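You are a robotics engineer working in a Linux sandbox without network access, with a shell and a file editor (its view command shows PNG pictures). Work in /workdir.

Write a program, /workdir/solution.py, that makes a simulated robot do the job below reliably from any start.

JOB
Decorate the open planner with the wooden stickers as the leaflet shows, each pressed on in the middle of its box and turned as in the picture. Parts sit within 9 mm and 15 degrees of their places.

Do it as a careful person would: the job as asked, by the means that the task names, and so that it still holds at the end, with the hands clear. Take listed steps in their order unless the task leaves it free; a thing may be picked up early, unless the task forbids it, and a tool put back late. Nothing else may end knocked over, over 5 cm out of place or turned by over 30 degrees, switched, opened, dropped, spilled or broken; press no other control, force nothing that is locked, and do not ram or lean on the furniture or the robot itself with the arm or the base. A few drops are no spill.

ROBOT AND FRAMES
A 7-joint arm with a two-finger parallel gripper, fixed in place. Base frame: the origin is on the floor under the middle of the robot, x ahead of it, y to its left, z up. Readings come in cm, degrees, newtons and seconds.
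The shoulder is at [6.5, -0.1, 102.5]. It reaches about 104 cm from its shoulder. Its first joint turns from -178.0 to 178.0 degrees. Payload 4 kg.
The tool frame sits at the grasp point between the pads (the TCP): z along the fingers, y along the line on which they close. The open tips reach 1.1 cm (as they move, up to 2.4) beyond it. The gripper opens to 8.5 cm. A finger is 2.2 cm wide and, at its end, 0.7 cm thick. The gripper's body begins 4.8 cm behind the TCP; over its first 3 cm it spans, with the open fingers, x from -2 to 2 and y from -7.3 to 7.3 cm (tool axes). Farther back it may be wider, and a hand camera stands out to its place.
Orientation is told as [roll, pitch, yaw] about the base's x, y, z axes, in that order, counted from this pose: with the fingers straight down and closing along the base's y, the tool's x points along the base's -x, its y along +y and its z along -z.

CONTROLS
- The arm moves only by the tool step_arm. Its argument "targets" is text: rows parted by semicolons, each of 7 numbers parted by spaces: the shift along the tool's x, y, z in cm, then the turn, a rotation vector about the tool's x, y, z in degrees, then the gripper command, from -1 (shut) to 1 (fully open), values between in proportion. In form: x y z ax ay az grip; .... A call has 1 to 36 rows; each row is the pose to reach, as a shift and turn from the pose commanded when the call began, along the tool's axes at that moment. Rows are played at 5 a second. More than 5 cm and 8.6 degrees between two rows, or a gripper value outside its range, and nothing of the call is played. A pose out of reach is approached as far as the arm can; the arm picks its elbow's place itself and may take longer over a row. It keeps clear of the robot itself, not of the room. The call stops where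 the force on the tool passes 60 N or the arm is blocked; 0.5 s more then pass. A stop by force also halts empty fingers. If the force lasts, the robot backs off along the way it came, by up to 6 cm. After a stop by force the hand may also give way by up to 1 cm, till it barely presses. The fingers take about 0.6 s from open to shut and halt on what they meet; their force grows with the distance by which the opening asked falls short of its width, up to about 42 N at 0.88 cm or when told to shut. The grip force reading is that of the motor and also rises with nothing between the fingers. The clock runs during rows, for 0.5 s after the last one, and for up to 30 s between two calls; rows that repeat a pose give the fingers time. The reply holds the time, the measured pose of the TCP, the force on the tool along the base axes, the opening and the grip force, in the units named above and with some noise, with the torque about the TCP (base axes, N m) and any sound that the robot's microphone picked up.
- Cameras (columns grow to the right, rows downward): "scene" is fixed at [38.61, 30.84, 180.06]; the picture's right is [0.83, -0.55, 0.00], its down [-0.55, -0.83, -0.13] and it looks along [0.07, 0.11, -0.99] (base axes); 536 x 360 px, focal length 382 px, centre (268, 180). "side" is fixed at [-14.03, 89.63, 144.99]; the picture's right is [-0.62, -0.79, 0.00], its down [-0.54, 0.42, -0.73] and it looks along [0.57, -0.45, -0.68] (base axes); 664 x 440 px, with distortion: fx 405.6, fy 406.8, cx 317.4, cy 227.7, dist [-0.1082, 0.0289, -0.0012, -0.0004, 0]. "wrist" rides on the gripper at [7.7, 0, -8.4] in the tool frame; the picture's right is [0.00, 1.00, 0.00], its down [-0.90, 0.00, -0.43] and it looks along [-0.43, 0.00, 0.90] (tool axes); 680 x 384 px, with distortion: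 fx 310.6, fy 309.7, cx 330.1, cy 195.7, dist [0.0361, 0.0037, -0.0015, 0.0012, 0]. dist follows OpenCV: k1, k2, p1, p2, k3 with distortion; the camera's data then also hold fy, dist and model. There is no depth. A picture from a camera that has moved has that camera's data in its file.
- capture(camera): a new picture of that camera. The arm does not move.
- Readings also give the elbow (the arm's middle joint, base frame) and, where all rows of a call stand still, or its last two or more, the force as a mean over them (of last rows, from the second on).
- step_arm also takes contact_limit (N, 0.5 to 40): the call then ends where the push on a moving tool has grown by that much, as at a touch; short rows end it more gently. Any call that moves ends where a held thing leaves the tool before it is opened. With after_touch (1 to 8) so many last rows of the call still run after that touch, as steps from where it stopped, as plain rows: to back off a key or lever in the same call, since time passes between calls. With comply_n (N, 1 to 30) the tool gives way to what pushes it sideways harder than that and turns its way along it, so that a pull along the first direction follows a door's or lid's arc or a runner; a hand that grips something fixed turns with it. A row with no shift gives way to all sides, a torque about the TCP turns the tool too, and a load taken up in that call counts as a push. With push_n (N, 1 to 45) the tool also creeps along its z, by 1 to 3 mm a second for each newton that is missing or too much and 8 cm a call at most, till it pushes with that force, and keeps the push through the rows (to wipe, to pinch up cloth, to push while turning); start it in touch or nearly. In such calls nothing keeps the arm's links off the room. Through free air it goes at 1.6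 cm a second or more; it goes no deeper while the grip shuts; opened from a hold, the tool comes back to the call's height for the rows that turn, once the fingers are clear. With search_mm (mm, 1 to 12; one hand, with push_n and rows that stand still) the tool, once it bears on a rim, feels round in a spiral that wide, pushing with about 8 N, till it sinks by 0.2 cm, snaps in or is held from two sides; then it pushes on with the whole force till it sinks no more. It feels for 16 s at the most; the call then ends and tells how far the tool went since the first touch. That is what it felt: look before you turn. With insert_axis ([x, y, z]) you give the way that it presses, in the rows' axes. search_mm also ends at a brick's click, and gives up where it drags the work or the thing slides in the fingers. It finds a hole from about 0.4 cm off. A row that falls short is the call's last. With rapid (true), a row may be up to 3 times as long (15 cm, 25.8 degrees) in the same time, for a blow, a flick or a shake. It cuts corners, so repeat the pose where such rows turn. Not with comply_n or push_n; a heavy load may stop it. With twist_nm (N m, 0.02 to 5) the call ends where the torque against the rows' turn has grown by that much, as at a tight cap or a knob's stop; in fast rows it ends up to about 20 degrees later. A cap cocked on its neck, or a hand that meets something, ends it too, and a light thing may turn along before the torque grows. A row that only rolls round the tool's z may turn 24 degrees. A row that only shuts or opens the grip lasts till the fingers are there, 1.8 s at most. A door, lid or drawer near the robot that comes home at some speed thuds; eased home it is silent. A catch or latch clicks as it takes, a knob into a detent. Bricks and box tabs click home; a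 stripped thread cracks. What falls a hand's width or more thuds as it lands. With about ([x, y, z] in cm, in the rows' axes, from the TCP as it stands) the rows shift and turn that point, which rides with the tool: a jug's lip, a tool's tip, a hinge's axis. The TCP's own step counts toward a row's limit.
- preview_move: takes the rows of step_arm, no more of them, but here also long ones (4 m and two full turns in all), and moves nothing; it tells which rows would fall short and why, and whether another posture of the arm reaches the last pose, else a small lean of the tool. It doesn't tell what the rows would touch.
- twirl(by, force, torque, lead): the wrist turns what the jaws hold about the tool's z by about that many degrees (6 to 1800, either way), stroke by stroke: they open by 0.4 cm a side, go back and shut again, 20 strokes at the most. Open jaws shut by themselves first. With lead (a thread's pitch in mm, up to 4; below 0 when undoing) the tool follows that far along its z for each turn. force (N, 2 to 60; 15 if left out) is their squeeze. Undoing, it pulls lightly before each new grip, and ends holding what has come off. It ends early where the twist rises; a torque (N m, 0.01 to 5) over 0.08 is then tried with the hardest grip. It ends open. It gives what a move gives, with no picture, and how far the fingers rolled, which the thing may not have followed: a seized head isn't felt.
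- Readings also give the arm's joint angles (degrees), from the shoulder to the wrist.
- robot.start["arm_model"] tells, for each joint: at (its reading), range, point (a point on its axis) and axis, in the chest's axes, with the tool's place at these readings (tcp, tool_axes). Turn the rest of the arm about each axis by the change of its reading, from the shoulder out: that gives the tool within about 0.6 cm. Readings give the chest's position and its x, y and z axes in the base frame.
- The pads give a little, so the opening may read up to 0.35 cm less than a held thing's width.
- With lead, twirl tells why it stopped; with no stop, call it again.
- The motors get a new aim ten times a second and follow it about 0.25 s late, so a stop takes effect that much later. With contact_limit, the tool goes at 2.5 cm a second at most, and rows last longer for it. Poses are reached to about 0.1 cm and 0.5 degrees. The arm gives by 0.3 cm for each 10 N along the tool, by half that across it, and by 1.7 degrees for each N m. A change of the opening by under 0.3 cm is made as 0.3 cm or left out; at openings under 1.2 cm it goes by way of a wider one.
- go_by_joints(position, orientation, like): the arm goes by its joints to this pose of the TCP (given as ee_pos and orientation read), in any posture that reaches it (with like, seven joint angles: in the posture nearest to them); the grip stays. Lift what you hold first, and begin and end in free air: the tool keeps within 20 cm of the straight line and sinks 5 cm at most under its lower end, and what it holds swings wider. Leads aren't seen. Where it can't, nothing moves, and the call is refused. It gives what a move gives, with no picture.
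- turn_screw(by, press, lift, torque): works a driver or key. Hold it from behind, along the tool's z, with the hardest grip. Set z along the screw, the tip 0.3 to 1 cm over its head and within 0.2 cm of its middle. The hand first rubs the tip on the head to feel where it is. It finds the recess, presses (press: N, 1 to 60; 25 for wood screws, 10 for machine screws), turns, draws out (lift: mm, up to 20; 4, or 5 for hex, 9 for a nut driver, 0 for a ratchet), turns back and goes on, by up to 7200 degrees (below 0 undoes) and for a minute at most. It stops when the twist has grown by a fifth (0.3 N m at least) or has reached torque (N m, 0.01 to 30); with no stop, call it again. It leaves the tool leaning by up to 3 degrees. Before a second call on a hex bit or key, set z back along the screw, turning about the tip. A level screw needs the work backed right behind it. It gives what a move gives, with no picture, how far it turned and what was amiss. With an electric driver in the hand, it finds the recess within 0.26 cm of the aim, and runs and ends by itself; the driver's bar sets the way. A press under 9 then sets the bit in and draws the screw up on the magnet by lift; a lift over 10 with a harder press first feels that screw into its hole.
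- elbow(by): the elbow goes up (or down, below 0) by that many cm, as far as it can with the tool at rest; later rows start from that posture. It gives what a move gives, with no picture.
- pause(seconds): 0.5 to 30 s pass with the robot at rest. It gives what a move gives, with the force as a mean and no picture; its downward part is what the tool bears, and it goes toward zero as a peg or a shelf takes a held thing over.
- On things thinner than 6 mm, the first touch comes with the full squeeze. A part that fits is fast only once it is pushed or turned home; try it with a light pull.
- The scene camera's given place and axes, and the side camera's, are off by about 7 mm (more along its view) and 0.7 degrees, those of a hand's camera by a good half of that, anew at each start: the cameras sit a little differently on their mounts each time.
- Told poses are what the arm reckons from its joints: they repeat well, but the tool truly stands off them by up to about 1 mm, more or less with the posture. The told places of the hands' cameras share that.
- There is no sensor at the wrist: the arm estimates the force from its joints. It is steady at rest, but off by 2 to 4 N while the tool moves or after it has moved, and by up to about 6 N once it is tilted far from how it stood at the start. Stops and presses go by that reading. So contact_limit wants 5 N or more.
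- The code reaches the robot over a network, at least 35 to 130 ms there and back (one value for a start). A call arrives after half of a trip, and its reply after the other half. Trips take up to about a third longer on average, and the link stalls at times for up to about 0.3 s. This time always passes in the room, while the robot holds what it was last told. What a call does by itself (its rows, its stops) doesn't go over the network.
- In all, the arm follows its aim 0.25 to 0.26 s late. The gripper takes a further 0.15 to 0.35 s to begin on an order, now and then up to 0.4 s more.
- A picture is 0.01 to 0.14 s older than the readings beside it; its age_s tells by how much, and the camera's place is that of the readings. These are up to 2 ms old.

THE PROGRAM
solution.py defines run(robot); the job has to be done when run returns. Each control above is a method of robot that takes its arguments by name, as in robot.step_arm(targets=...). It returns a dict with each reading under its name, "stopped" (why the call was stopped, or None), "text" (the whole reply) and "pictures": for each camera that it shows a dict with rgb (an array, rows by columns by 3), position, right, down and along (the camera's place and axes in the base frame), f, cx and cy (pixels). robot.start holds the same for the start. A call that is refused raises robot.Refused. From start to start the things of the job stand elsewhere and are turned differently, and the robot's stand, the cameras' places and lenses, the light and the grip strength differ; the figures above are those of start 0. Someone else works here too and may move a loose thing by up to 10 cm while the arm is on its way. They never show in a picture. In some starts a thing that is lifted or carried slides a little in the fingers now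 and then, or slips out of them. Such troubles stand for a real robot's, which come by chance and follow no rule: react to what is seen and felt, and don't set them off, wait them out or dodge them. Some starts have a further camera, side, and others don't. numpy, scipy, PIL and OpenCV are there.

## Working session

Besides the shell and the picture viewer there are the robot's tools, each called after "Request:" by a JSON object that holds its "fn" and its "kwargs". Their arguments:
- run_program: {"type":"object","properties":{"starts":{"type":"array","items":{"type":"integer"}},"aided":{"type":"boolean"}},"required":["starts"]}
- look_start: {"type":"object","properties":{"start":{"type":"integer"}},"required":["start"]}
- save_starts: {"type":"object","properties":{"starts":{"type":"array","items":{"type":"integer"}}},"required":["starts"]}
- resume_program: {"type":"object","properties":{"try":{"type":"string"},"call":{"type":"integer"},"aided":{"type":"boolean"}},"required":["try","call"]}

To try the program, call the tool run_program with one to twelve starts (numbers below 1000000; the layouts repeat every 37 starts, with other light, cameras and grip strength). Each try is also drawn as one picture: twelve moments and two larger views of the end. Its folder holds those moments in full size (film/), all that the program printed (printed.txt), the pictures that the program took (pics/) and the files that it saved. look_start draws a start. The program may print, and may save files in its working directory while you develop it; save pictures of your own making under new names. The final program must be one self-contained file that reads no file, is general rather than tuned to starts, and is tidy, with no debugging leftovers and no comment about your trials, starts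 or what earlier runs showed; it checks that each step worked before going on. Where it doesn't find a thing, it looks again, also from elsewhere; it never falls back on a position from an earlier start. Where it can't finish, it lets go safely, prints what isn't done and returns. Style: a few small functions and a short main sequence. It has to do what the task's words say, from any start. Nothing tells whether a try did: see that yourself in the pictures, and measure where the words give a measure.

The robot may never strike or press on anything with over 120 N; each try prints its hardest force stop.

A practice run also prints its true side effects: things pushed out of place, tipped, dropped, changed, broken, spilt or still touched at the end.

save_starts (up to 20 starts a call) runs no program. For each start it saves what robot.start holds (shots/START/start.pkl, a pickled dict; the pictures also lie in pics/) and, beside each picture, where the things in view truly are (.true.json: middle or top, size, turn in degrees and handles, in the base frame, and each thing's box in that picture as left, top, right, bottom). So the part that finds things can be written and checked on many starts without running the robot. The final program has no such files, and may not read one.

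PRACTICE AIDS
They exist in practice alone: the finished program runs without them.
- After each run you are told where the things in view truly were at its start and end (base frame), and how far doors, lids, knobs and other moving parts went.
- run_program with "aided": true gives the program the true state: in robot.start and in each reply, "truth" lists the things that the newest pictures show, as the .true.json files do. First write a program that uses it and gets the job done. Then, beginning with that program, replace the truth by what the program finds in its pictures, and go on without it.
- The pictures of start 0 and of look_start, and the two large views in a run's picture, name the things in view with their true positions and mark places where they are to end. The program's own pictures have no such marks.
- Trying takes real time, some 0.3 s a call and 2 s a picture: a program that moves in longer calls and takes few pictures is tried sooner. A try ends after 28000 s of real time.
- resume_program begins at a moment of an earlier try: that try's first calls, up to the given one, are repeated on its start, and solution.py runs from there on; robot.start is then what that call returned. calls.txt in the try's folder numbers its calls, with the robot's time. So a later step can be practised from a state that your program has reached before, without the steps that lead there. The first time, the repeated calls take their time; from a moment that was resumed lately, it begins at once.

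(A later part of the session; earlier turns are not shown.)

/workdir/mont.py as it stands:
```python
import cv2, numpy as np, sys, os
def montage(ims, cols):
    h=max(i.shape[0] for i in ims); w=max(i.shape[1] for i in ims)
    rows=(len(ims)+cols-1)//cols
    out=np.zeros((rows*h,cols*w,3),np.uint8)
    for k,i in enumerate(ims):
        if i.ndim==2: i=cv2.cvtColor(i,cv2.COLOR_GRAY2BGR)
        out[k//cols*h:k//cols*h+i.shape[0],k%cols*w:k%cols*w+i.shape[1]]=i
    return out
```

View /workdir/v/a.png

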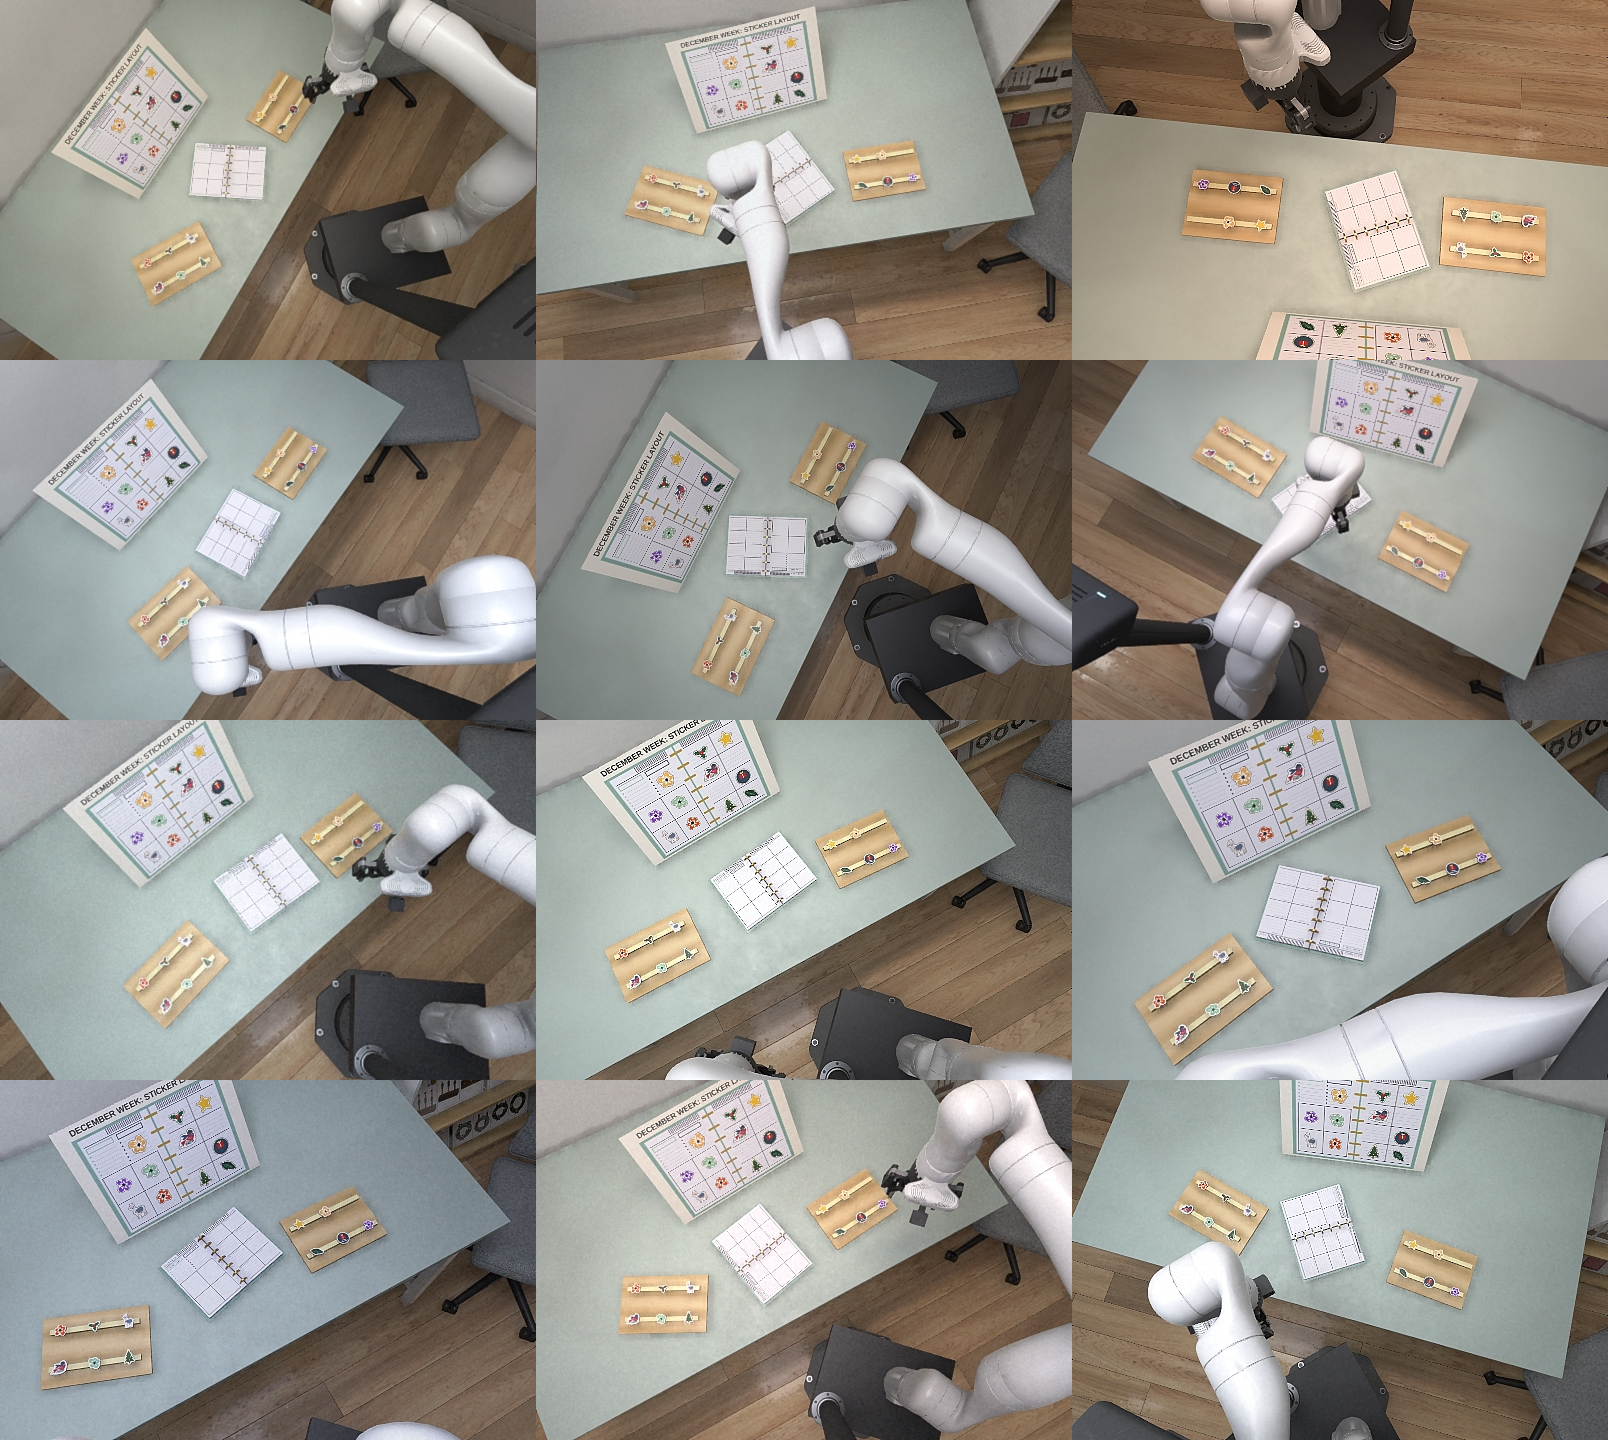

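View /workdir/v/b.png

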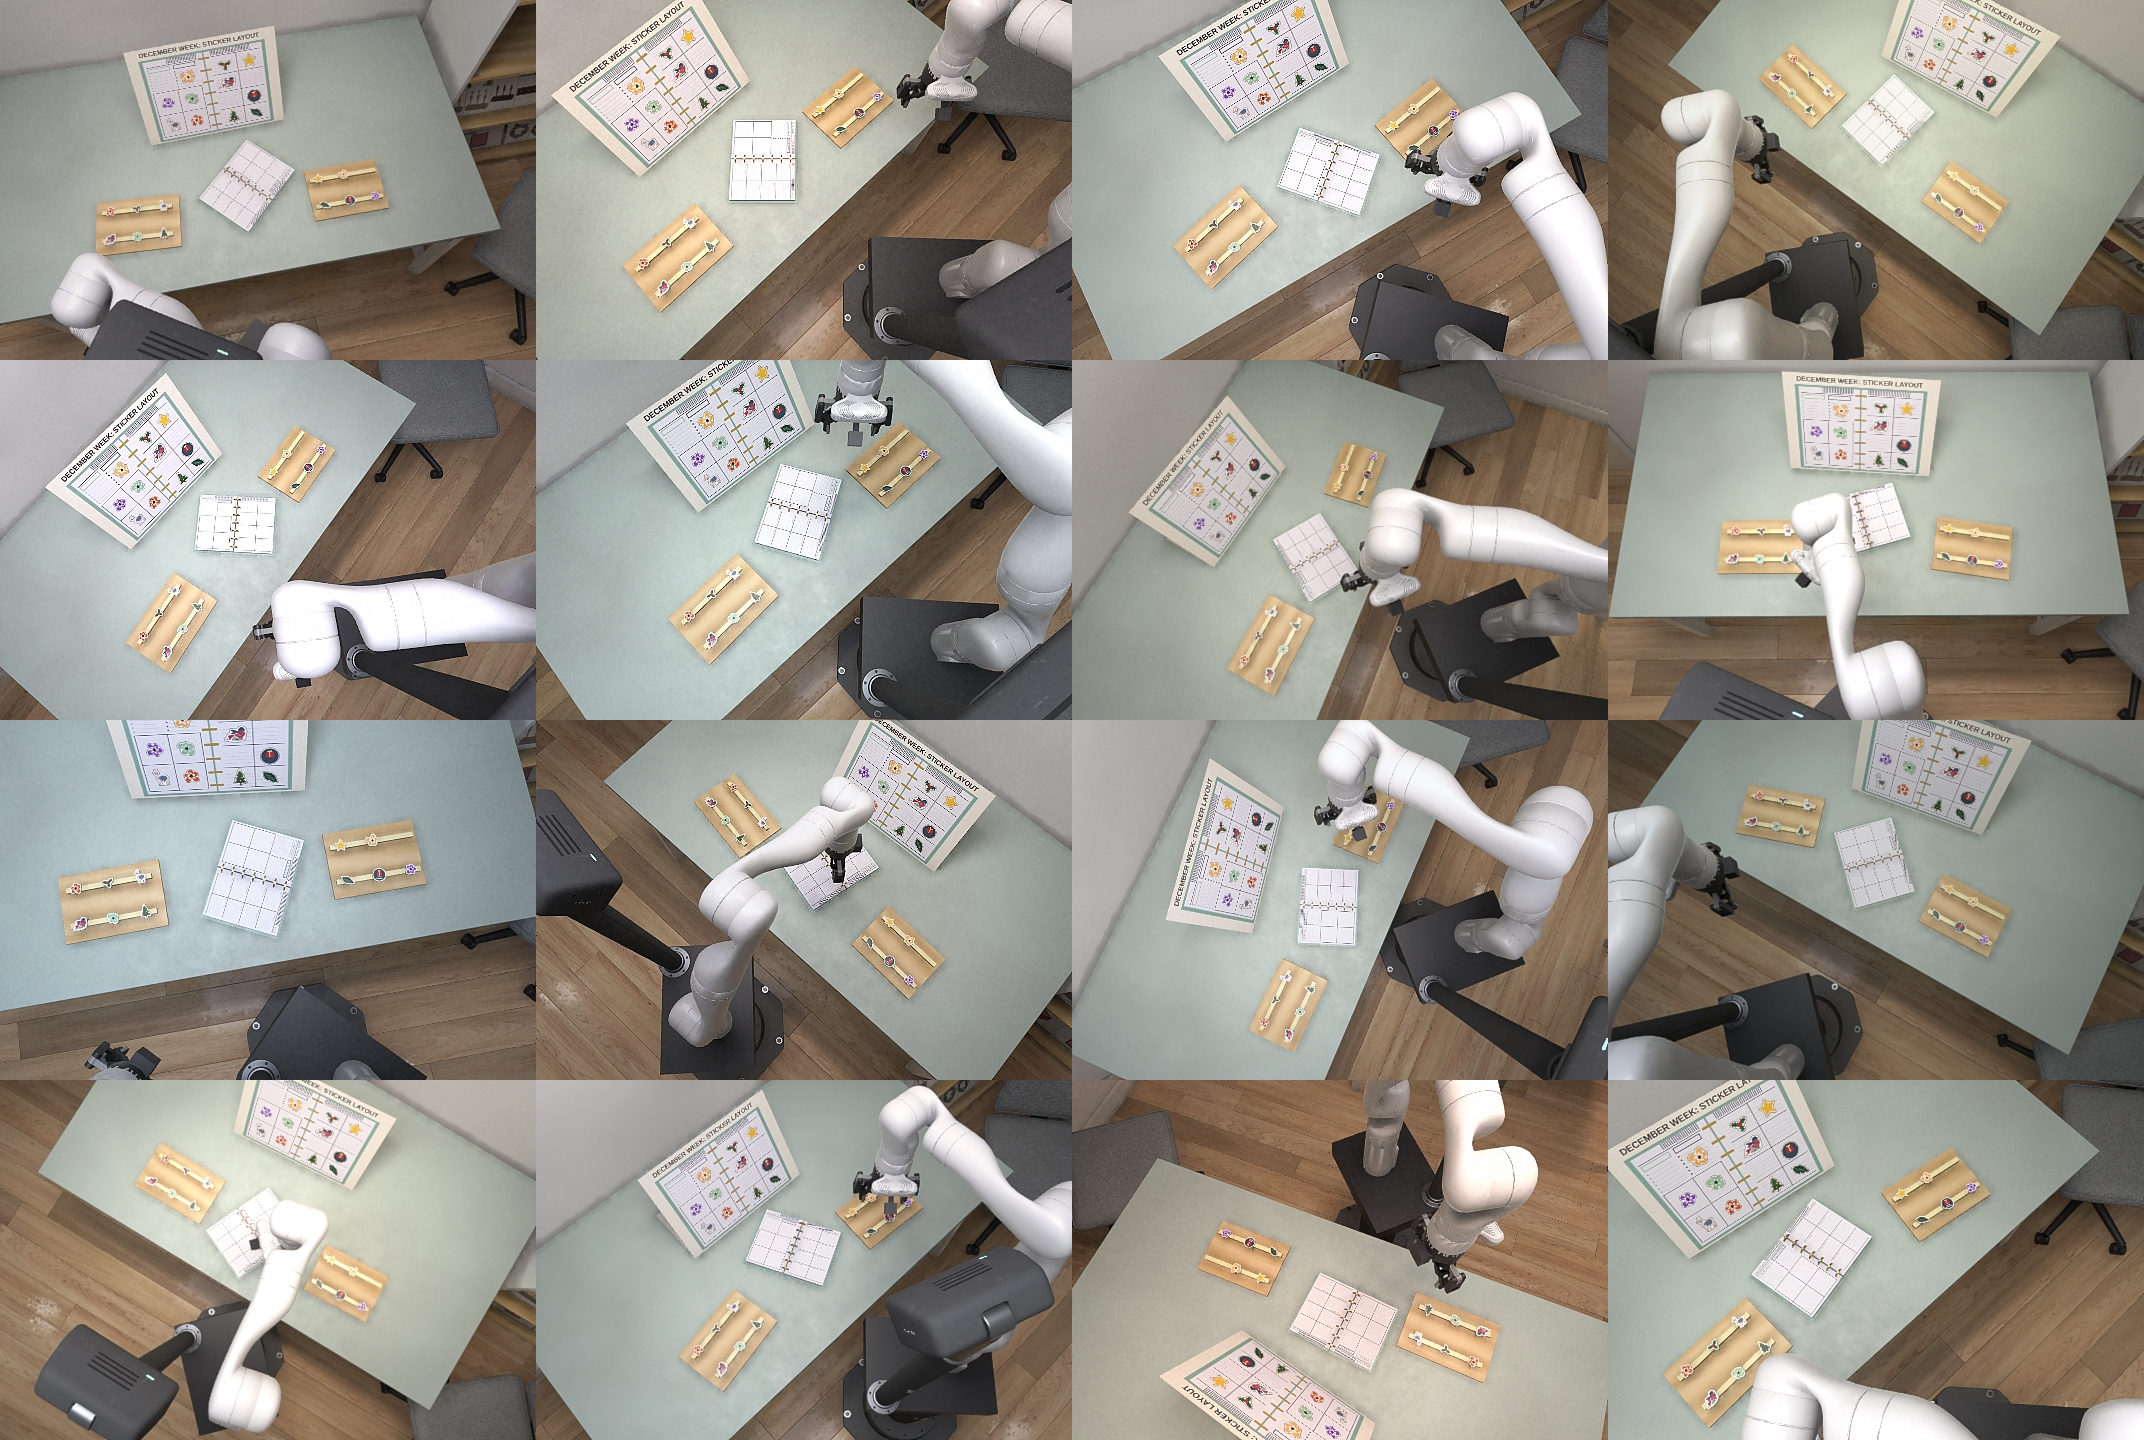

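Request:
{"fn": "look_start", "kwargs": {"start": 30}}

```text
t: 0.0
ee_pos: [39.83, 36.92, 97.84]
orientation: [-0.1, 0.0, 0.0]
force: [0.0, 0.0, 0.0]
ft_torque: [0.0, 0.0, 0.0]
opening: 8.53
finger_force: 0.1
joint angles: [46.9, 29.1, -0.6, 80.3, 0.3, 70.6, 132.3]
elbow: [20.43, 14.6, 139.2]
chest position: [-0.0, -0.01, 102.48]
chest axes: [[1.0, 0.0, 0.0], [0.0, 1.0, 0.0], [0.0, 0.0, 1.0]]
pictures: runs/003_start30/pics/000_scene.png, runs/003_start30/pics/000_wrist.png, runs/003_start30/pics/000_side.png
```

```bash
cd /workdir; python3 -c "
import numpy as np
import json,pickle,glob
np.set_printoptions(precision=1,suppress=True,linewidth=200)
R={}
for s in range(37):
    T={}
    for f in glob.glob(f'shots/{s}/pics/*.true.json'):
        for t in json.load(open(f))['things']: T[t['name']]=t
    if s==30: 
        for t in T.values(): print(t)
    for b in ['long sticker board','short sticker board']:
        if b not in T: continue
        B=T[b]; a=np.radians(B['yaw']); M=np.array([[np.cos(a),np.sin(a)],[-np.sin(a),np.cos(a)]])
        for n,t in T.items():
            if 'wooden' in n:
                d=M@(np.array(t['centre'][:2])-B['centre'][:2])
                if np.abs(d).max()<12: R.setdefault((b,n),[]).append([*d,t['centre'][2],t['yaw']-B['yaw']])
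for k,v in R.items():
    v=np.array(v); print(k,len(v),v.mean(0),v.min(0),v.max(0))
"; ls /workdir /workdir/pics
```

```text
{'name': 'open planner', 'centre': [40.3, 43.7, 75.2], 'size': [25.1, 19.0, 2.4], 'yaw': -149.0, 'tilt': 0, 'foot_top_z': [74.0, 76.4], 'box': [245, 125, 345, 194]}
{'name': 'wooden robin sticker', 'centre': [5.2, 65.6, 76.0], 'size': [3.6, 2.8, 0.4], 'yaw': -47.0, 'tilt': 0, 'foot_top_z': [75.8, 76.3], 'box': [169, 78, 181, 88]}
{'name': 'wooden mint flower sticker', 'centre': [9.6, 59.4, 76.0], 'size': [2.6, 2.6, 0.4], 'yaw': -63.0, 'tilt': 0, 'foot_top_z': [75.8, 76.3], 'box': [185, 95, 194, 105]}
{'name': 'wooden fir tree sticker', 'centre': [14.2, 53.4, 76.0], 'size': [2.4, 3.4, 0.4], 'yaw': -50.0, 'tilt': 0, 'foot_top_z': [75.8, 76.3], 'box': [199, 114, 210, 123]}
{'name': 'wooden orange flower sticker', 'centre': [12.2, 70.4, 76.0], 'size': [2.5, 2.6, 0.4], 'yaw': -59.0, 'tilt': 0, 'foot_top_z': [75.8, 76.3], 'box': [193, 63, 202, 72]}
{'name': 'wooden holly sticker', 'centre': [16.3, 64.0, 76.0], 'size': [2.8, 2.3, 0.4], 'yaw': -44.0, 'tilt': 0, 'foot_top_z': [75.8, 76.3], 'box': [209, 80, 216, 88]}
{'name': 'wooden llama sticker', 'centre': [20.9, 58.2, 76.0], 'size': [2.6, 3.4, 0.4], 'yaw': -57.0, 'tilt': 0, 'foot_top_z': [75.8, 76.3], 'box': [221, 97, 231, 108]}
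{'name': 'wooden leaf sticker', 'centre': [50.1, 19.4, 76.0], 'size': [2.6, 2.5, 0.4], 'yaw': -41.0, 'tilt': 0, 'foot_top_z': [75.8, 76.3], 'box': [330, 217, 337, 229]}
{'name': 'wooden wrap presents sticker', 'centre': [55.1, 13.8, 76.0], 'size': [3.1, 3.1, 0.4], 'yaw': -57.0, 'tilt': 0, 'foot_top_z': [75.8, 76.3], 'box': [348, 236, 359, 247]}
{'name': 'wooden lilac flower sticker', 'centre': [60.1, 8.2, 76.0], 'size': [2.7, 2.4, 0.4], 'yaw': -44.0, 'tilt': 0, 'foot_top_z': [75.8, 76.3], 'box': [368, 255, 378, 265]}
{'name': 'wooden star sticker', 'centre': [56.4, 25.1, 76.0], 'size': [2.8, 2.8, 0.4], 'yaw': -53.0, 'tilt': 0, 'foot_top_z': [75.8, 76.3], 'box': [349, 198, 359, 207]}
{'name': 'wooden amber flower sticker', 'centre': [61.3, 19.4, 76.0], 'size': [3.0, 2.9, 0.4], 'yaw': -38.0, 'tilt': 0, 'foot_top_z': [75.8, 76.3], 'box': [368, 215, 379, 226]}
{'name': 'short sticker board', 'centre': [58.2, 16.6, 74.9], 'size': [22.0, 16.0, 1.8], 'yaw': -48.0, 'tilt': 0, 'foot_top_z': [74.0, 75.8], 'box': [315, 187, 410, 279]}
{'name': 'sticker leaflet', 'centre': [62.9, 61.6, 87.3], 'size': [42.0, 19.3, 26.5], 'yaw': -43.0, 'tilt': 0, 'foot_top_z': [74.0, 100.5], 'box': [296, 0, 460, 152]}
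{'name': 'long sticker board', 'centre': [13.1, 61.8, 74.9], 'size': [24.0, 16.0, 1.8], 'yaw': -54.0, 'tilt': 0, 'foot_top_z': [74.0, 75.8], 'box': [158, 53, 246, 139]}
('long sticker board', 'wooden robin sticker') 16 [-7.7 -4.1 76.   7. ] [-7.8 -4.2 76.   7. ] [-7.6 -4.  76.   7. ]
('long sticker board', 'wooden mint flower sticker') 16 [-0.1 -4.2 76.  -9. ] [-0.1 -4.3 76.  -9. ] [-0.  -4.1 76.  -9. ]
('long sticker board', 'wooden fir tree sticker') 16 [ 7.5 -3.9 76.   4. ] [ 7.4 -4.1 76.   4. ] [ 7.6 -3.9 76.   4. ]
('long sticker board', 'wooden orange flower sticker') 16 [-7.5  4.3 76.  -5. ] [-7.6  4.2 76.  -5. ] [-7.5  4.4 76.  -5. ]
('long sticker board', 'wooden holly sticker') 16 [ 0.  4. 76. 10.] [-0.   3.9 76.  10. ] [ 0.1  4.  76.  10. ]
('long sticker board', 'wooden llama sticker') 16 [ 7.5  4.3 76.  -3. ] [ 7.4  4.2 76.  -3. ] [ 7.6  4.4 76.  -3. ]
('short sticker board', 'wooden leaf sticker') 15 [-7.4 -4.2 76.   7. ] [-7.5 -4.3 76.   7. ] [-7.4 -4.1 76.   7. ]
('short sticker board', 'wooden wrap presents sticker') 15 [ 0.  -4.2 76.  -9. ] [-0.1 -4.3 76.  -9. ] [ 0.1 -4.1 76.  -9. ]
('short sticker board', 'wooden lilac flower sticker') 15 [ 7.6 -4.2 76.   4. ] [ 7.5 -4.3 76.   4. ] [ 7.7 -4.1 76.   4. ]
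('short sticker board', 'wooden star sticker') 15 [-7.5  4.3 76.  -5. ] [-7.5  4.2 76.  -5. ] [-7.4  4.4 76.  -5. ]
('short sticker board', 'wooden amber flower sticker') 15 [-0.   4.2 76.  10. ] [-0.1  4.1 76.  10. ] [ 0.   4.3 76.  10. ]
/workdir:
mont.py
pics
runs
shots
start0
v

/workdir/pics:
```

View /workdir/runs/003_start30/pics/000_wrist.png

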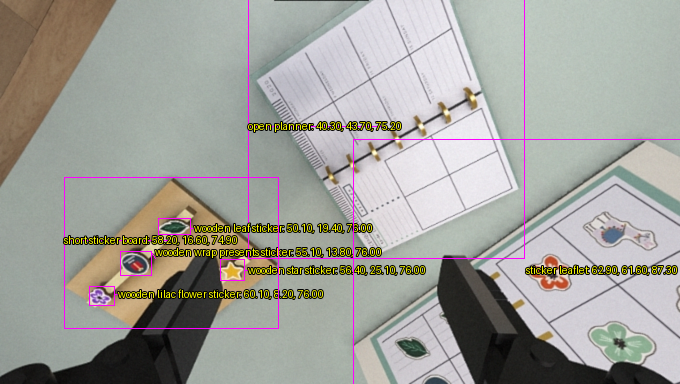

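```bash
cd /workdir; python3 -c "
import pickle,numpy as np
np.set_printoptions(precision=3,suppress=True,linewidth=200)
from scipy.spatial.transform import Rotation as Ro
for s in range(0,37,2):
    st=pickle.load(open(f'shots/{s}/start.pkl','rb'))
    w=st['pictures']['wrist']
    R=Ro.from_euler('xyz',st['orientation'],degrees=True).as_matrix()@np.diag([-1,1,-1])
    print(s,w['rgb'].shape,R.T@(w['position']-st['ee_pos']),R.T@w['along'],w['f'],w['fy'],w['cx'],w['cy'],w['dist'],st['pictures']['scene']['f'],st['pictures']['side']['rgb'].shape)
"
```

```text
0 (384, 680, 3) [ 7.69   0.053 -8.48 ] [-0.429  0.     0.903] 310.6 309.7 330.1 195.7 [ 0.036  0.004 -0.002  0.001  0.   ] 381.9 (440, 664, 3)
2 (384, 680, 3) [ 7.75  0.03 -8.48] [-0.43  -0.001  0.903] 310.6 309.7 330.1 195.7 [ 0.036  0.004 -0.002  0.001  0.   ] 332.5 (440, 664, 3)
4 (384, 680, 3) [ 7.67 -0.07 -8.44] [-0.43  -0.001  0.903] 310.6 309.7 330.1 195.7 [ 0.036  0.004 -0.002  0.001  0.   ] 494.5 (440, 664, 3)
6 (384, 680, 3) [ 7.61  -0.033 -8.51 ] [-0.43   0.001  0.903] 310.6 309.7 330.1 195.7 [ 0.036  0.004 -0.002  0.001  0.   ] 494.5 (440, 664, 3)
8 (384, 680, 3) [ 7.64  0.07 -8.46] [-0.431  0.     0.902] 310.6 309.7 330.1 195.7 [ 0.036  0.004 -0.002  0.001  0.   ] 475.8 (440, 664, 3)
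10 (384, 680, 3) [ 7.61  0.01 -8.47] [-0.429  0.001  0.903] 310.6 309.7 330.1 195.7 [ 0.036  0.004 -0.002  0.001  0.   ] 494.5 (440, 664, 3)
12 (384, 680, 3) [ 7.76 -0.09 -8.46] [-0.43  -0.001  0.903] 310.6 309.7 330.1 195.7 [ 0.036  0.004 -0.002  0.001  0.   ] 337.0 (440, 664, 3)
14 (384, 680, 3) [ 7.73  0.   -8.49] [-0.431  0.     0.902] 310.6 309.7 330.1 195.7 [ 0.036  0.004 -0.002  0.001  0.   ] 494.5 (440, 664, 3)
16 (384, 680, 3) [ 7.68 -0.07 -8.5 ] [-0.432 -0.001  0.902] 310.6 309.7 330.1 195.7 [ 0.036  0.004 -0.002  0.001  0.   ] 403.8 (440, 664, 3)
18 (384, 680, 3) [ 7.69  -0.045 -8.47 ] [-0.43   0.     0.903] 310.6 309.7 330.1 195.7 [ 0.036  0.004 -0.002  0.001  0.   ] 469.5 (440, 664, 3)
20 (384, 680, 3) [ 7.73   0.003 -8.48 ] [-0.433 -0.     0.902] 310.6 309.7 330.1 195.7 [ 0.036  0.004 -0.002  0.001  0.   ] 398.0 (440, 664, 3)
22 (384, 680, 3) [ 7.705 -0.02  -8.463] [-0.431 -0.     0.903] 310.6 309.7 330.1 195.7 [ 0.036  0.004 -0.002  0.001  0.   ] 401.1 (440, 664, 3)
24 (384, 680, 3) [ 7.7   0.05 -8.47] [-0.428 -0.002  0.904] 310.6 309.7 330.1 195.7 [ 0.036  0.004 -0.002  0.001  0.   ] 350.5 (440, 664, 3)
26 (384, 680, 3) [ 7.695  0.045 -8.453] [-0.429 -0.001  0.903] 310.6 309.7 330.1 195.7 [ 0.036  0.004 -0.002  0.001  0.   ] 398.9 (440, 664, 3)
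28 (384, 680, 3) [ 7.72   0.055 -8.48 ] [-0.431 -0.     0.902] 310.6 309.7 330.1 195.7 [ 0.036  0.004 -0.002  0.001  0.   ] 494.5 (440, 664, 3)
30 (384, 680, 3) [ 7.61  -0.025 -8.48 ] [-0.43  -0.001  0.903] 310.6 309.7 330.1 195.7 [ 0.036  0.004 -0.002  0.001  0.   ] 490.0 (440, 664, 3)
32 (384, 680, 3) [ 7.65   0.015 -8.48 ] [-0.43  -0.001  0.903] 310.6 309.7 330.1 195.7 [ 0.036  0.004 -0.002  0.001  0.   ] 376.4 (440, 664, 3)
34 (384, 680, 3) [ 7.67 -0.07 -8.45] [-0.432 -0.001  0.902] 310.6 309.7 330.1 195.7 [ 0.036  0.004 -0.002  0.001  0.   ] 494.5 (440, 664, 3)
36 (384, 680, 3) [ 7.63 -0.03 -8.45] [-0.431  0.001  0.902] 310.6 309.7 330.1 195.7 [ 0.036  0.004 -0.002  0.001  0.   ] 454.4 (440, 664, 3)
```

```bash
cd /workdir; cat > lib0.py <<'E'
import numpy as np, cv2, pickle
from scipy.spatial.transform import Rotation as Ro, Slerp
DOWN=np.diag([-1.,1,-1])
def rz(a): return Ro.from_euler('z',a,degrees=True).as_matrix()
def ry(a): return Ro.from_euler('y',a,degrees=True).as_matrix()
class Arm:
    def __init__(s,robot):
        s.r=robot; s.last=robot.start; s.grip=1; s.log=[]; s.sync(); s.truth={}; s.note(robot.start)
    def note(s,rep):
        for t in (rep.get('truth') or []):
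            if isinstance(t,dict): s.truth[t['name']]=t
    def pose(s):
        return np.array(s.last['ee_pos'],float), Ro.from_euler('xyz',s.last['orientation'],degrees=True).as_matrix()@DOWN
    def sync(s): s.p,s.R=s.pose()
    def rows(s,poses,**kw):
        txt='; '.join(' '.join(f'{v:.3f}' for v in [*(s.R.T@(p-s.p)),*Ro.from_matrix(s.R.T@R).as_rotvec(degrees=True),g]) for p,R,g in poses)
        s.last=s.r.step_arm(targets=txt,**kw)
        s.p,s.R,s.grip=poses[-1]
        if s.last['stopped']: print('STOP',s.last['stopped']); s.sync()
        s.note(s.last)
        return s.last
    def move(s,p,R,grip=None,step=4.0,**kw):
        p=np.array(p,float); g=s.grip if grip is None else grip
        rv=Ro.from_matrix(R@s.R.T).as_rotvec()
        n=int(max(1,np.ceil(np.linalg.norm(p-s.p)/step),np.ceil(np.degrees(np.linalg.norm(rv))/8)))
        poses=[(s.p+(p-s.p)*k/n,Ro.from_rotvec(rv*k/n).as_matrix()@s.R,g) for k in range(1,n+1)]
        for k in range(0,n,34):
            s.rows(poses[k:k+34]+([poses[-1]] if k+34>=n else []),**kw)
        return s.last
    def snap(s,tag,cam='wrist'):
        rep=s.r.capture(camera=cam); s.note(rep)
        s.log.append(dict(tag=tag,pic=rep['pictures'][cam],ee=s.last['ee_pos'],ori=s.last['orientation'],truth=dict(s.truth),opening=s.last['opening']))
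        print(tag,s.last['ee_pos'],s.last['orientation'],s.last['joint angles'])
        pickle.dump(s.log,open('log.pkl','wb'))
        return rep
E
cat lib0.py > solution.py; cat >> solution.py <<'E'
def campose(target,yaw,dist,tilt=25.5):
    R=rz(yaw)@DOWN@ry(tilt)
    along=R@np.array([-0.43,0,0.903])
    c=np.array(target)-along*dist
    return c-R@np.array([7.7,0,-8.47]),R
def run(robot):
    a=Arm(robot)
    print(type(robot.start['truth']), str(robot.start['truth'])[:300])
    print(list(robot.start.keys()))
    T=a.truth
    P=np.array(T['open planner']['centre'])
    a.move(a.p+[0,0,8],a.R); print(a.last['text']); print(list(a.last.keys()), list(a.last['pictures']))
    rep=a.snap('s'); print(rep['text'], list(rep.keys()))
    L=T['sticker leaflet']; print(L)
    # leaflet from the front
    for yaw in (30,):
      for d in (38,30):
        p,R=campose(L['centre'],yaw,d,tilt=-15)
        a.move(p,R); a.snap('leaflet')
    a.move([P[0],P[1],100],rz(0)@DOWN)
    for yaw in (-59,-149,-239):
        a.move(a.p,rz(yaw+45)@DOWN)
        for d in (26,19):
            p,R=campose(P,yaw,d); a.move(p,R); a.snap('planner')
    a.move([P[0],P[1],100],rz(-140)@DOWN)
    for n,t in list(T.items()):
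        if 'wooden' in n:
            c=np.array(t['centre'])
            a.move([c[0],c[1],c[2]+8],rz(t['yaw'])@DOWN); a.snap(n)
E
```

```text
(no output)
```

Request:
{"fn": "run_program", "kwargs": {"starts": [30], "aided": true}}

```text
start 30: the program ran to its end; ended at 48 s after 45 calls; force stops 0; side effects: none; picture: runs/004_start30/film.png
truly, at the start (base frame, cm): open planner middle [40.3, 43.7, 75.2], turned -149.0 degrees; wooden robin sticker middle [5.2, 65.6, 76.0], turned -47.0 degrees; wooden mint flower sticker middle [9.6, 59.4, 76.0], turned -63.0 degrees; wooden fir tree sticker middle [14.2, 53.4, 76.0], turned -50.0 degrees; wooden orange flower sticker middle [12.2, 70.4, 76.0], turned -59.0 degrees; wooden holly sticker middle [16.3, 64.0, 76.0], turned -44.0 degrees; wooden llama sticker middle [20.9, 58.2, 76.0], turned -57.0 degrees; wooden leaf sticker middle [50.1, 19.4, 76.0], turned -41.0 degrees; wooden wrap presents sticker middle [55.1, 13.8, 76.0], turned -57.0 degrees; wooden lilac flower sticker middle [60.1, 8.2, 76.0], turned -44.0 degrees; wooden star sticker middle [56.4, 25.1, 76.0], turned -53.0 degrees; wooden amber flower sticker middle [61.3, 19.4, 76.0], turned -38.0 degrees; short sticker board middle [58.2, 16.6, 74.9], turned -48.0 degrees; sticker leaflet middle [62.9, 61.6, 87.3], turned -43.0 degrees; long sticker board middle [13.1, 61.8, 74.9], turned -54.0 degrees
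truly, at the end (base frame, cm): open planner middle [40.3, 43.7, 75.2], turned -149.0 degrees; wooden robin sticker middle [5.2, 65.6, 76.0], turned -47.0 degrees; wooden mint flower sticker middle [9.6, 59.4, 76.0], turned -63.0 degrees; wooden fir tree sticker middle [14.2, 53.4, 76.0], turned -50.0 degrees; wooden orange flower sticker middle [12.2, 70.4, 76.0], turned -59.0 degrees; wooden holly sticker middle [16.3, 64.0, 76.0], turned -44.0 degrees; wooden llama sticker middle [20.9, 58.2, 76.0], turned -57.0 degrees; wooden leaf sticker middle [50.1, 19.4, 76.0], turned -41.0 degrees; wooden wrap presents sticker middle [55.1, 13.8, 76.0], turned -57.0 degrees; wooden lilac flower sticker middle [60.1, 8.2, 76.0], turned -44.0 degrees; wooden star sticker middle [56.4, 25.1, 76.0], turned -53.0 degrees; wooden amber flower sticker middle [61.3, 19.4, 76.0], turned -38.0 degrees; short sticker board middle [58.2, 16.6, 74.9], turned -48.0 degrees; sticker leaflet middle [62.9, 61.6, 87.3], turned -43.0 degrees
1.0, 0.0, 0.0], [0.0, 1.0, 0.0], [0.0, 0.0, 1.0]]
['stopped', 'text', 't', 'ee_pos', 'orientation', 'force', 'ft_torque', 'opening', 'finger_force', 'joint angles', 'elbow', "joints allow a turn about the tool's z of", 'chest position', 'chest axes', 'truth', 'pictures'] []
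s [39.82, 36.93, 105.88] [0.0, 0.0, 0.0] [46.4, 26.6, -1.6, 69.4, 0.8, 84.0, 132.0]
taken ['stopped', 'text', 'taken', 'truth', 'pictures']
{'name': 'sticker leaflet', 'centre': [62.9, 61.6, 87.3], 'size': [42.0, 19.3, 26.5], 'yaw': -43.0, 'tilt': 0, 'foot_top_z': [74.0, 100.5]}
leaflet [49.89, 54.09, 110.0] [0.0, -14.8, 29.9] [52.6, 52.0, -5.5, 16.7, 10.8, 97.8, 157.1]
leaflet [54.22, 56.51, 103.84] [0.1, -15.5, 29.8] [51.8, 64.0, 0.6, 2.1, 5.1, 99.4, 159.7]
planner [41.96, 40.87, 90.27] [0.0, 25.6, -58.9] [34.5, 37.9, 0.3, 85.9, -30.6, 58.6, 103.6]
planner [41.98, 40.85, 83.18] [0.0, 25.6, -58.9] [33.7, 44.0, -0.9, 89.6, -33.4, 49.9, 109.4]
planner [37.46, 41.92, 90.3] [-0.3, 25.5, -149.1] [93.8, 31.5, 48.6, 110.8, -31.8, 25.9, 2.5]
planner [37.46, 41.9, 83.15] [-0.2, 25.4, -149.0] [83.9, 36.9, 34.5, 114.5, -39.1, 13.2, 8.4]
planner [38.65, 46.52, 90.24] [0.0, 25.5, 121.2] [89.9, 65.3, 70.6, 57.0, -33.6, 91.4, -96.4]
planner [38.6, 46.54, 83.23] [0.0, 25.5, 120.9] [90.7, 70.5, 69.2, 61.2, -37.2, 84.8, -96.9]
wooden robin sticker [5.14, 65.61, 84.02] [-0.1, -0.1, -46.9] [97.8, 58.8, 19.7, 50.1, -17.4, 73.6, 50.9]
wooden mint flower sticker [9.61, 59.37, 83.98] [0.0, 0.3, -63.1] [97.3, 50.0, 22.1, 70.3, -19.1, 62.9, 43.2]
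wooden fir tree sticker [14.2, 53.36, 84.05] [0.1, 0.2, -50.1] [92.4, 43.3, 19.7, 84.0, -16.5, 55.3, 61.6]
wooden orange flower sticker [12.22, 70.35, 84.01] [-0.2, 0.2, -58.8] [89.0, 69.1, 21.5, 26.5, -20.3, 86.1, 41.7]
wooden holly sticker [16.31, 63.92, 84.03] [0.0, 0.2, -43.7] [87.7, 57.0, 18.2, 53.8, -16.2, 71.2, 64.0]
wooden llama sticker [20.87, 58.17, 84.07] [0.1, 0.0, -56.8] [86.1, 50.8, 21.8, 68.4, -18.6, 64.1, 59.7]
wooden leaf sticker [50.07, 19.39, 83.97] [0.1, 0.3, -41.0] [34.4, 37.1, 17.1, 96.6, -14.1, 48.4, 127.8]
wooden wrap presents sticker [55.05, 13.77, 83.98] [-0.1, 0.1, -57.0] [28.1, 40.3, 20.5, 90.7, -16.7, 52.1, 121.3]
wooden lilac flower sticker [60.12, 8.13, 83.99] [0.0, 0.2, -44.1] [18.2, 44.1, 17.4, 81.8, -14.7, 56.4, 138.7]
wooden star sticker [56.33, 25.13, 84.01] [-0.1, 0.1, -53.0] [36.9, 46.0, 19.4, 78.2, -16.3, 58.6, 112.5]
wooden amber flower sticker [61.31, 19.37, 83.97] [-0.1, 0.1, -38.1] [27.2, 48.6, 15.9, 72.0, -13.6, 61.3, 132.0]
```

```bash
cd /workdir; ls runs/004_start30 runs/004_start30/pics | head -70 | tr '\n' ' '; head -30 runs/004_start30/printed.txt | cut -c1-400; python3 -c "
from mont import *
import pickle
L=pickle.load(open('runs/004_start30/log.pkl','rb'))
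ims=[l['pic']['rgb'][...,::-1] for l in L]
cv2.imwrite('v/a.png',montage([cv2.resize(i,None,fx=1.5,fy=1.5,interpolation=cv2.INTER_CUBIC) for i in [ims[1],ims[2],ims[4],ims[6]]],2))
cv2.imwrite('v/b.png',montage(ims[9:],3))
"
```

```text
runs/004_start30: calls.txt film film.png log.pkl pics printed.txt solution.py  runs/004_start30/pics: 000_scene.json 000_scene.png 000_side.json 000_side.png 000_wrist.json 000_wrist.png 002_wrist.json 002_wrist.png 004_wrist.json 004_wrist.png 007_wrist.json 007_wrist.png 012_wrist.json 012_wrist.png 014_wrist.json 014_wrist.png 018_wrist.json 018_wrist.png 020_wrist.json 020_wrist.png 024_wrist.json 024_wrist.png 026_wrist.json 026_wrist.png 030_wrist.json 030_wrist.png 032_wrist.json 032_wrist.png 034_wrist.json 034_wrist.png 036_wrist.json 036_wrist.png 039_wrist.json 039_wrist.png 041_wrist.json 041_wrist.png 043_wrist.json 043_wrist.png 046_wrist.json 046_wrist.png 048_wrist.json 048_wrist.png 050_wrist.json 050_wrist.png 052_wrist.json 052_wrist.png <class 'list'> [{'name': 'open planner', 'centre': [40.3, 43.7, 75.2], 'size': [25.1, 19.0, 2.4], 'yaw': -149.0, 'tilt': 0, 'foot_top_z': [74.0, 76.4]}, {'name': 'wooden robin sticker', 'centre': [5.2, 65.6, 76.0], 'size': [3.6, 2.8, 0.4], 'yaw': -47.0, 'tilt': 0, 'foot_top_z': [75.8, 76.3]}, {'name': 'wooden mint
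['stopped', 'text', 't', 'ee_pos', 'orientation', 'force', 'ft_torque', 'opening', 'finger_force', 'joint angles', 'elbow', 'chest position', 'chest axes', 'truth', 'pictures', 'arm_model']
t: 1.2
ee_pos: [39.82, 36.93, 105.88]
orientation: [0.0, 0.0, 0.0]
force: [-0.8, 1.2, -1.2]
ft_torque: [-0.17, -0.11, 0.05]
opening: 8.53
finger_force: 0.0
joint angles: [46.4, 26.6, -1.6, 69.4, 0.8, 84.0, 132.0]
elbow: [19.42, 13.3, 140.11]
joints allow a turn about the tool's z of: [350.0, -50.0]
chest position: [-0.0, -0.01, 102.48]
chest axes: [[1.0, 0.0, 0.0], [0.0, 1.0, 0.0], [0.0, 0.0, 1.0]]
['stopped', 'text', 't', 'ee_pos', 'orientation', 'force', 'ft_torque', 'opening', 'finger_force', 'joint angles', 'elbow', "joints allow a turn about the tool's z of", 'chest position', 'chest axes', 'truth', 'pictures'] []
s [39.82, 36.93, 105.88] [0.0, 0.0, 0.0] [46.4, 26.6, -1.6, 69.4, 0.8, 84.0, 132.0]
taken ['stopped', 'text', 'taken', 'truth', 'pictures']
{'name': 'sticker leaflet', 'centre': [62.9, 61.6, 87.3], 'size': [42.0, 19.3, 26.5], 'yaw': -43.0, 'tilt': 0, 'foot_top_z': [74.0, 100.5]}
leaflet [49.89, 54.09, 110.0] [0.0, -14.8, 29.9] [52.6, 52.0, -5.5, 16.7, 10.8, 97.8, 157.1]
leaflet [54.22, 56.51, 103.84] [0.1, -15.5, 29.8] [51.8, 64.0, 0.6, 2.1, 5.1, 99.4, 159.7]
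planner [41.96, 40.87, 90.27] [0.0, 25.6, -58.9] [34.5, 37.9, 0.3, 85.9, -30.6, 58.6, 103.6]
planner [41.98, 40.85, 83.18] [0.0, 25.6, -58.9] [33.7, 44.0, -0.9, 89.6, -33.4, 49.9, 109.4]
planner [37.46, 41.92, 90.3] [-0.3, 25.5, -149.1] [93.8, 31.5, 48.6, 110.8, -31.8, 25.9, 2.5]
planner [37.46, 41.9, 83.15] [-0.2, 25.4, -149.0] [83.9, 36.9, 34.5, 114.5, -39.1, 13.2, 8.4]
planner [38.65, 46.52, 90.24] [0.0, 25.5, 121.2] [89.9, 65.3, 70.6, 57.0, -33.6, 91.4, -96.4]
planner [38.6, 46.54, 83.23] [0.0, 25.5, 120.9] [90.7, 70.5, 69.2, 61.2, -37.2, 84.8, -96.9]
wooden robin sticker [5.14, 65.61, 84.02] [-0.1, -0.1, -46.9] [97.8, 58.8, 19.7, 50.1, -17.4, 73.6, 50.9]
wooden mint flower sticker [9.61, 59.37, 83.98] [0.0, 0.3, -63.1] [97.3, 50.0, 22.1, 70.3, -19.1, 62.9, 43.2]
wooden fir tree sticker [14.2, 53.36, 84.05] [0.1, 0.2, -50.1] [92.4, 43.3, 19.7, 84.0, -16.5, 55.3, 61.6]
wooden orange flower sticker [12.22, 70.35, 84.01] [-0.2, 0.2, -58.8] [89.0, 69.1, 21.5, 26.5, -20.3, 86.1, 41.7]
```

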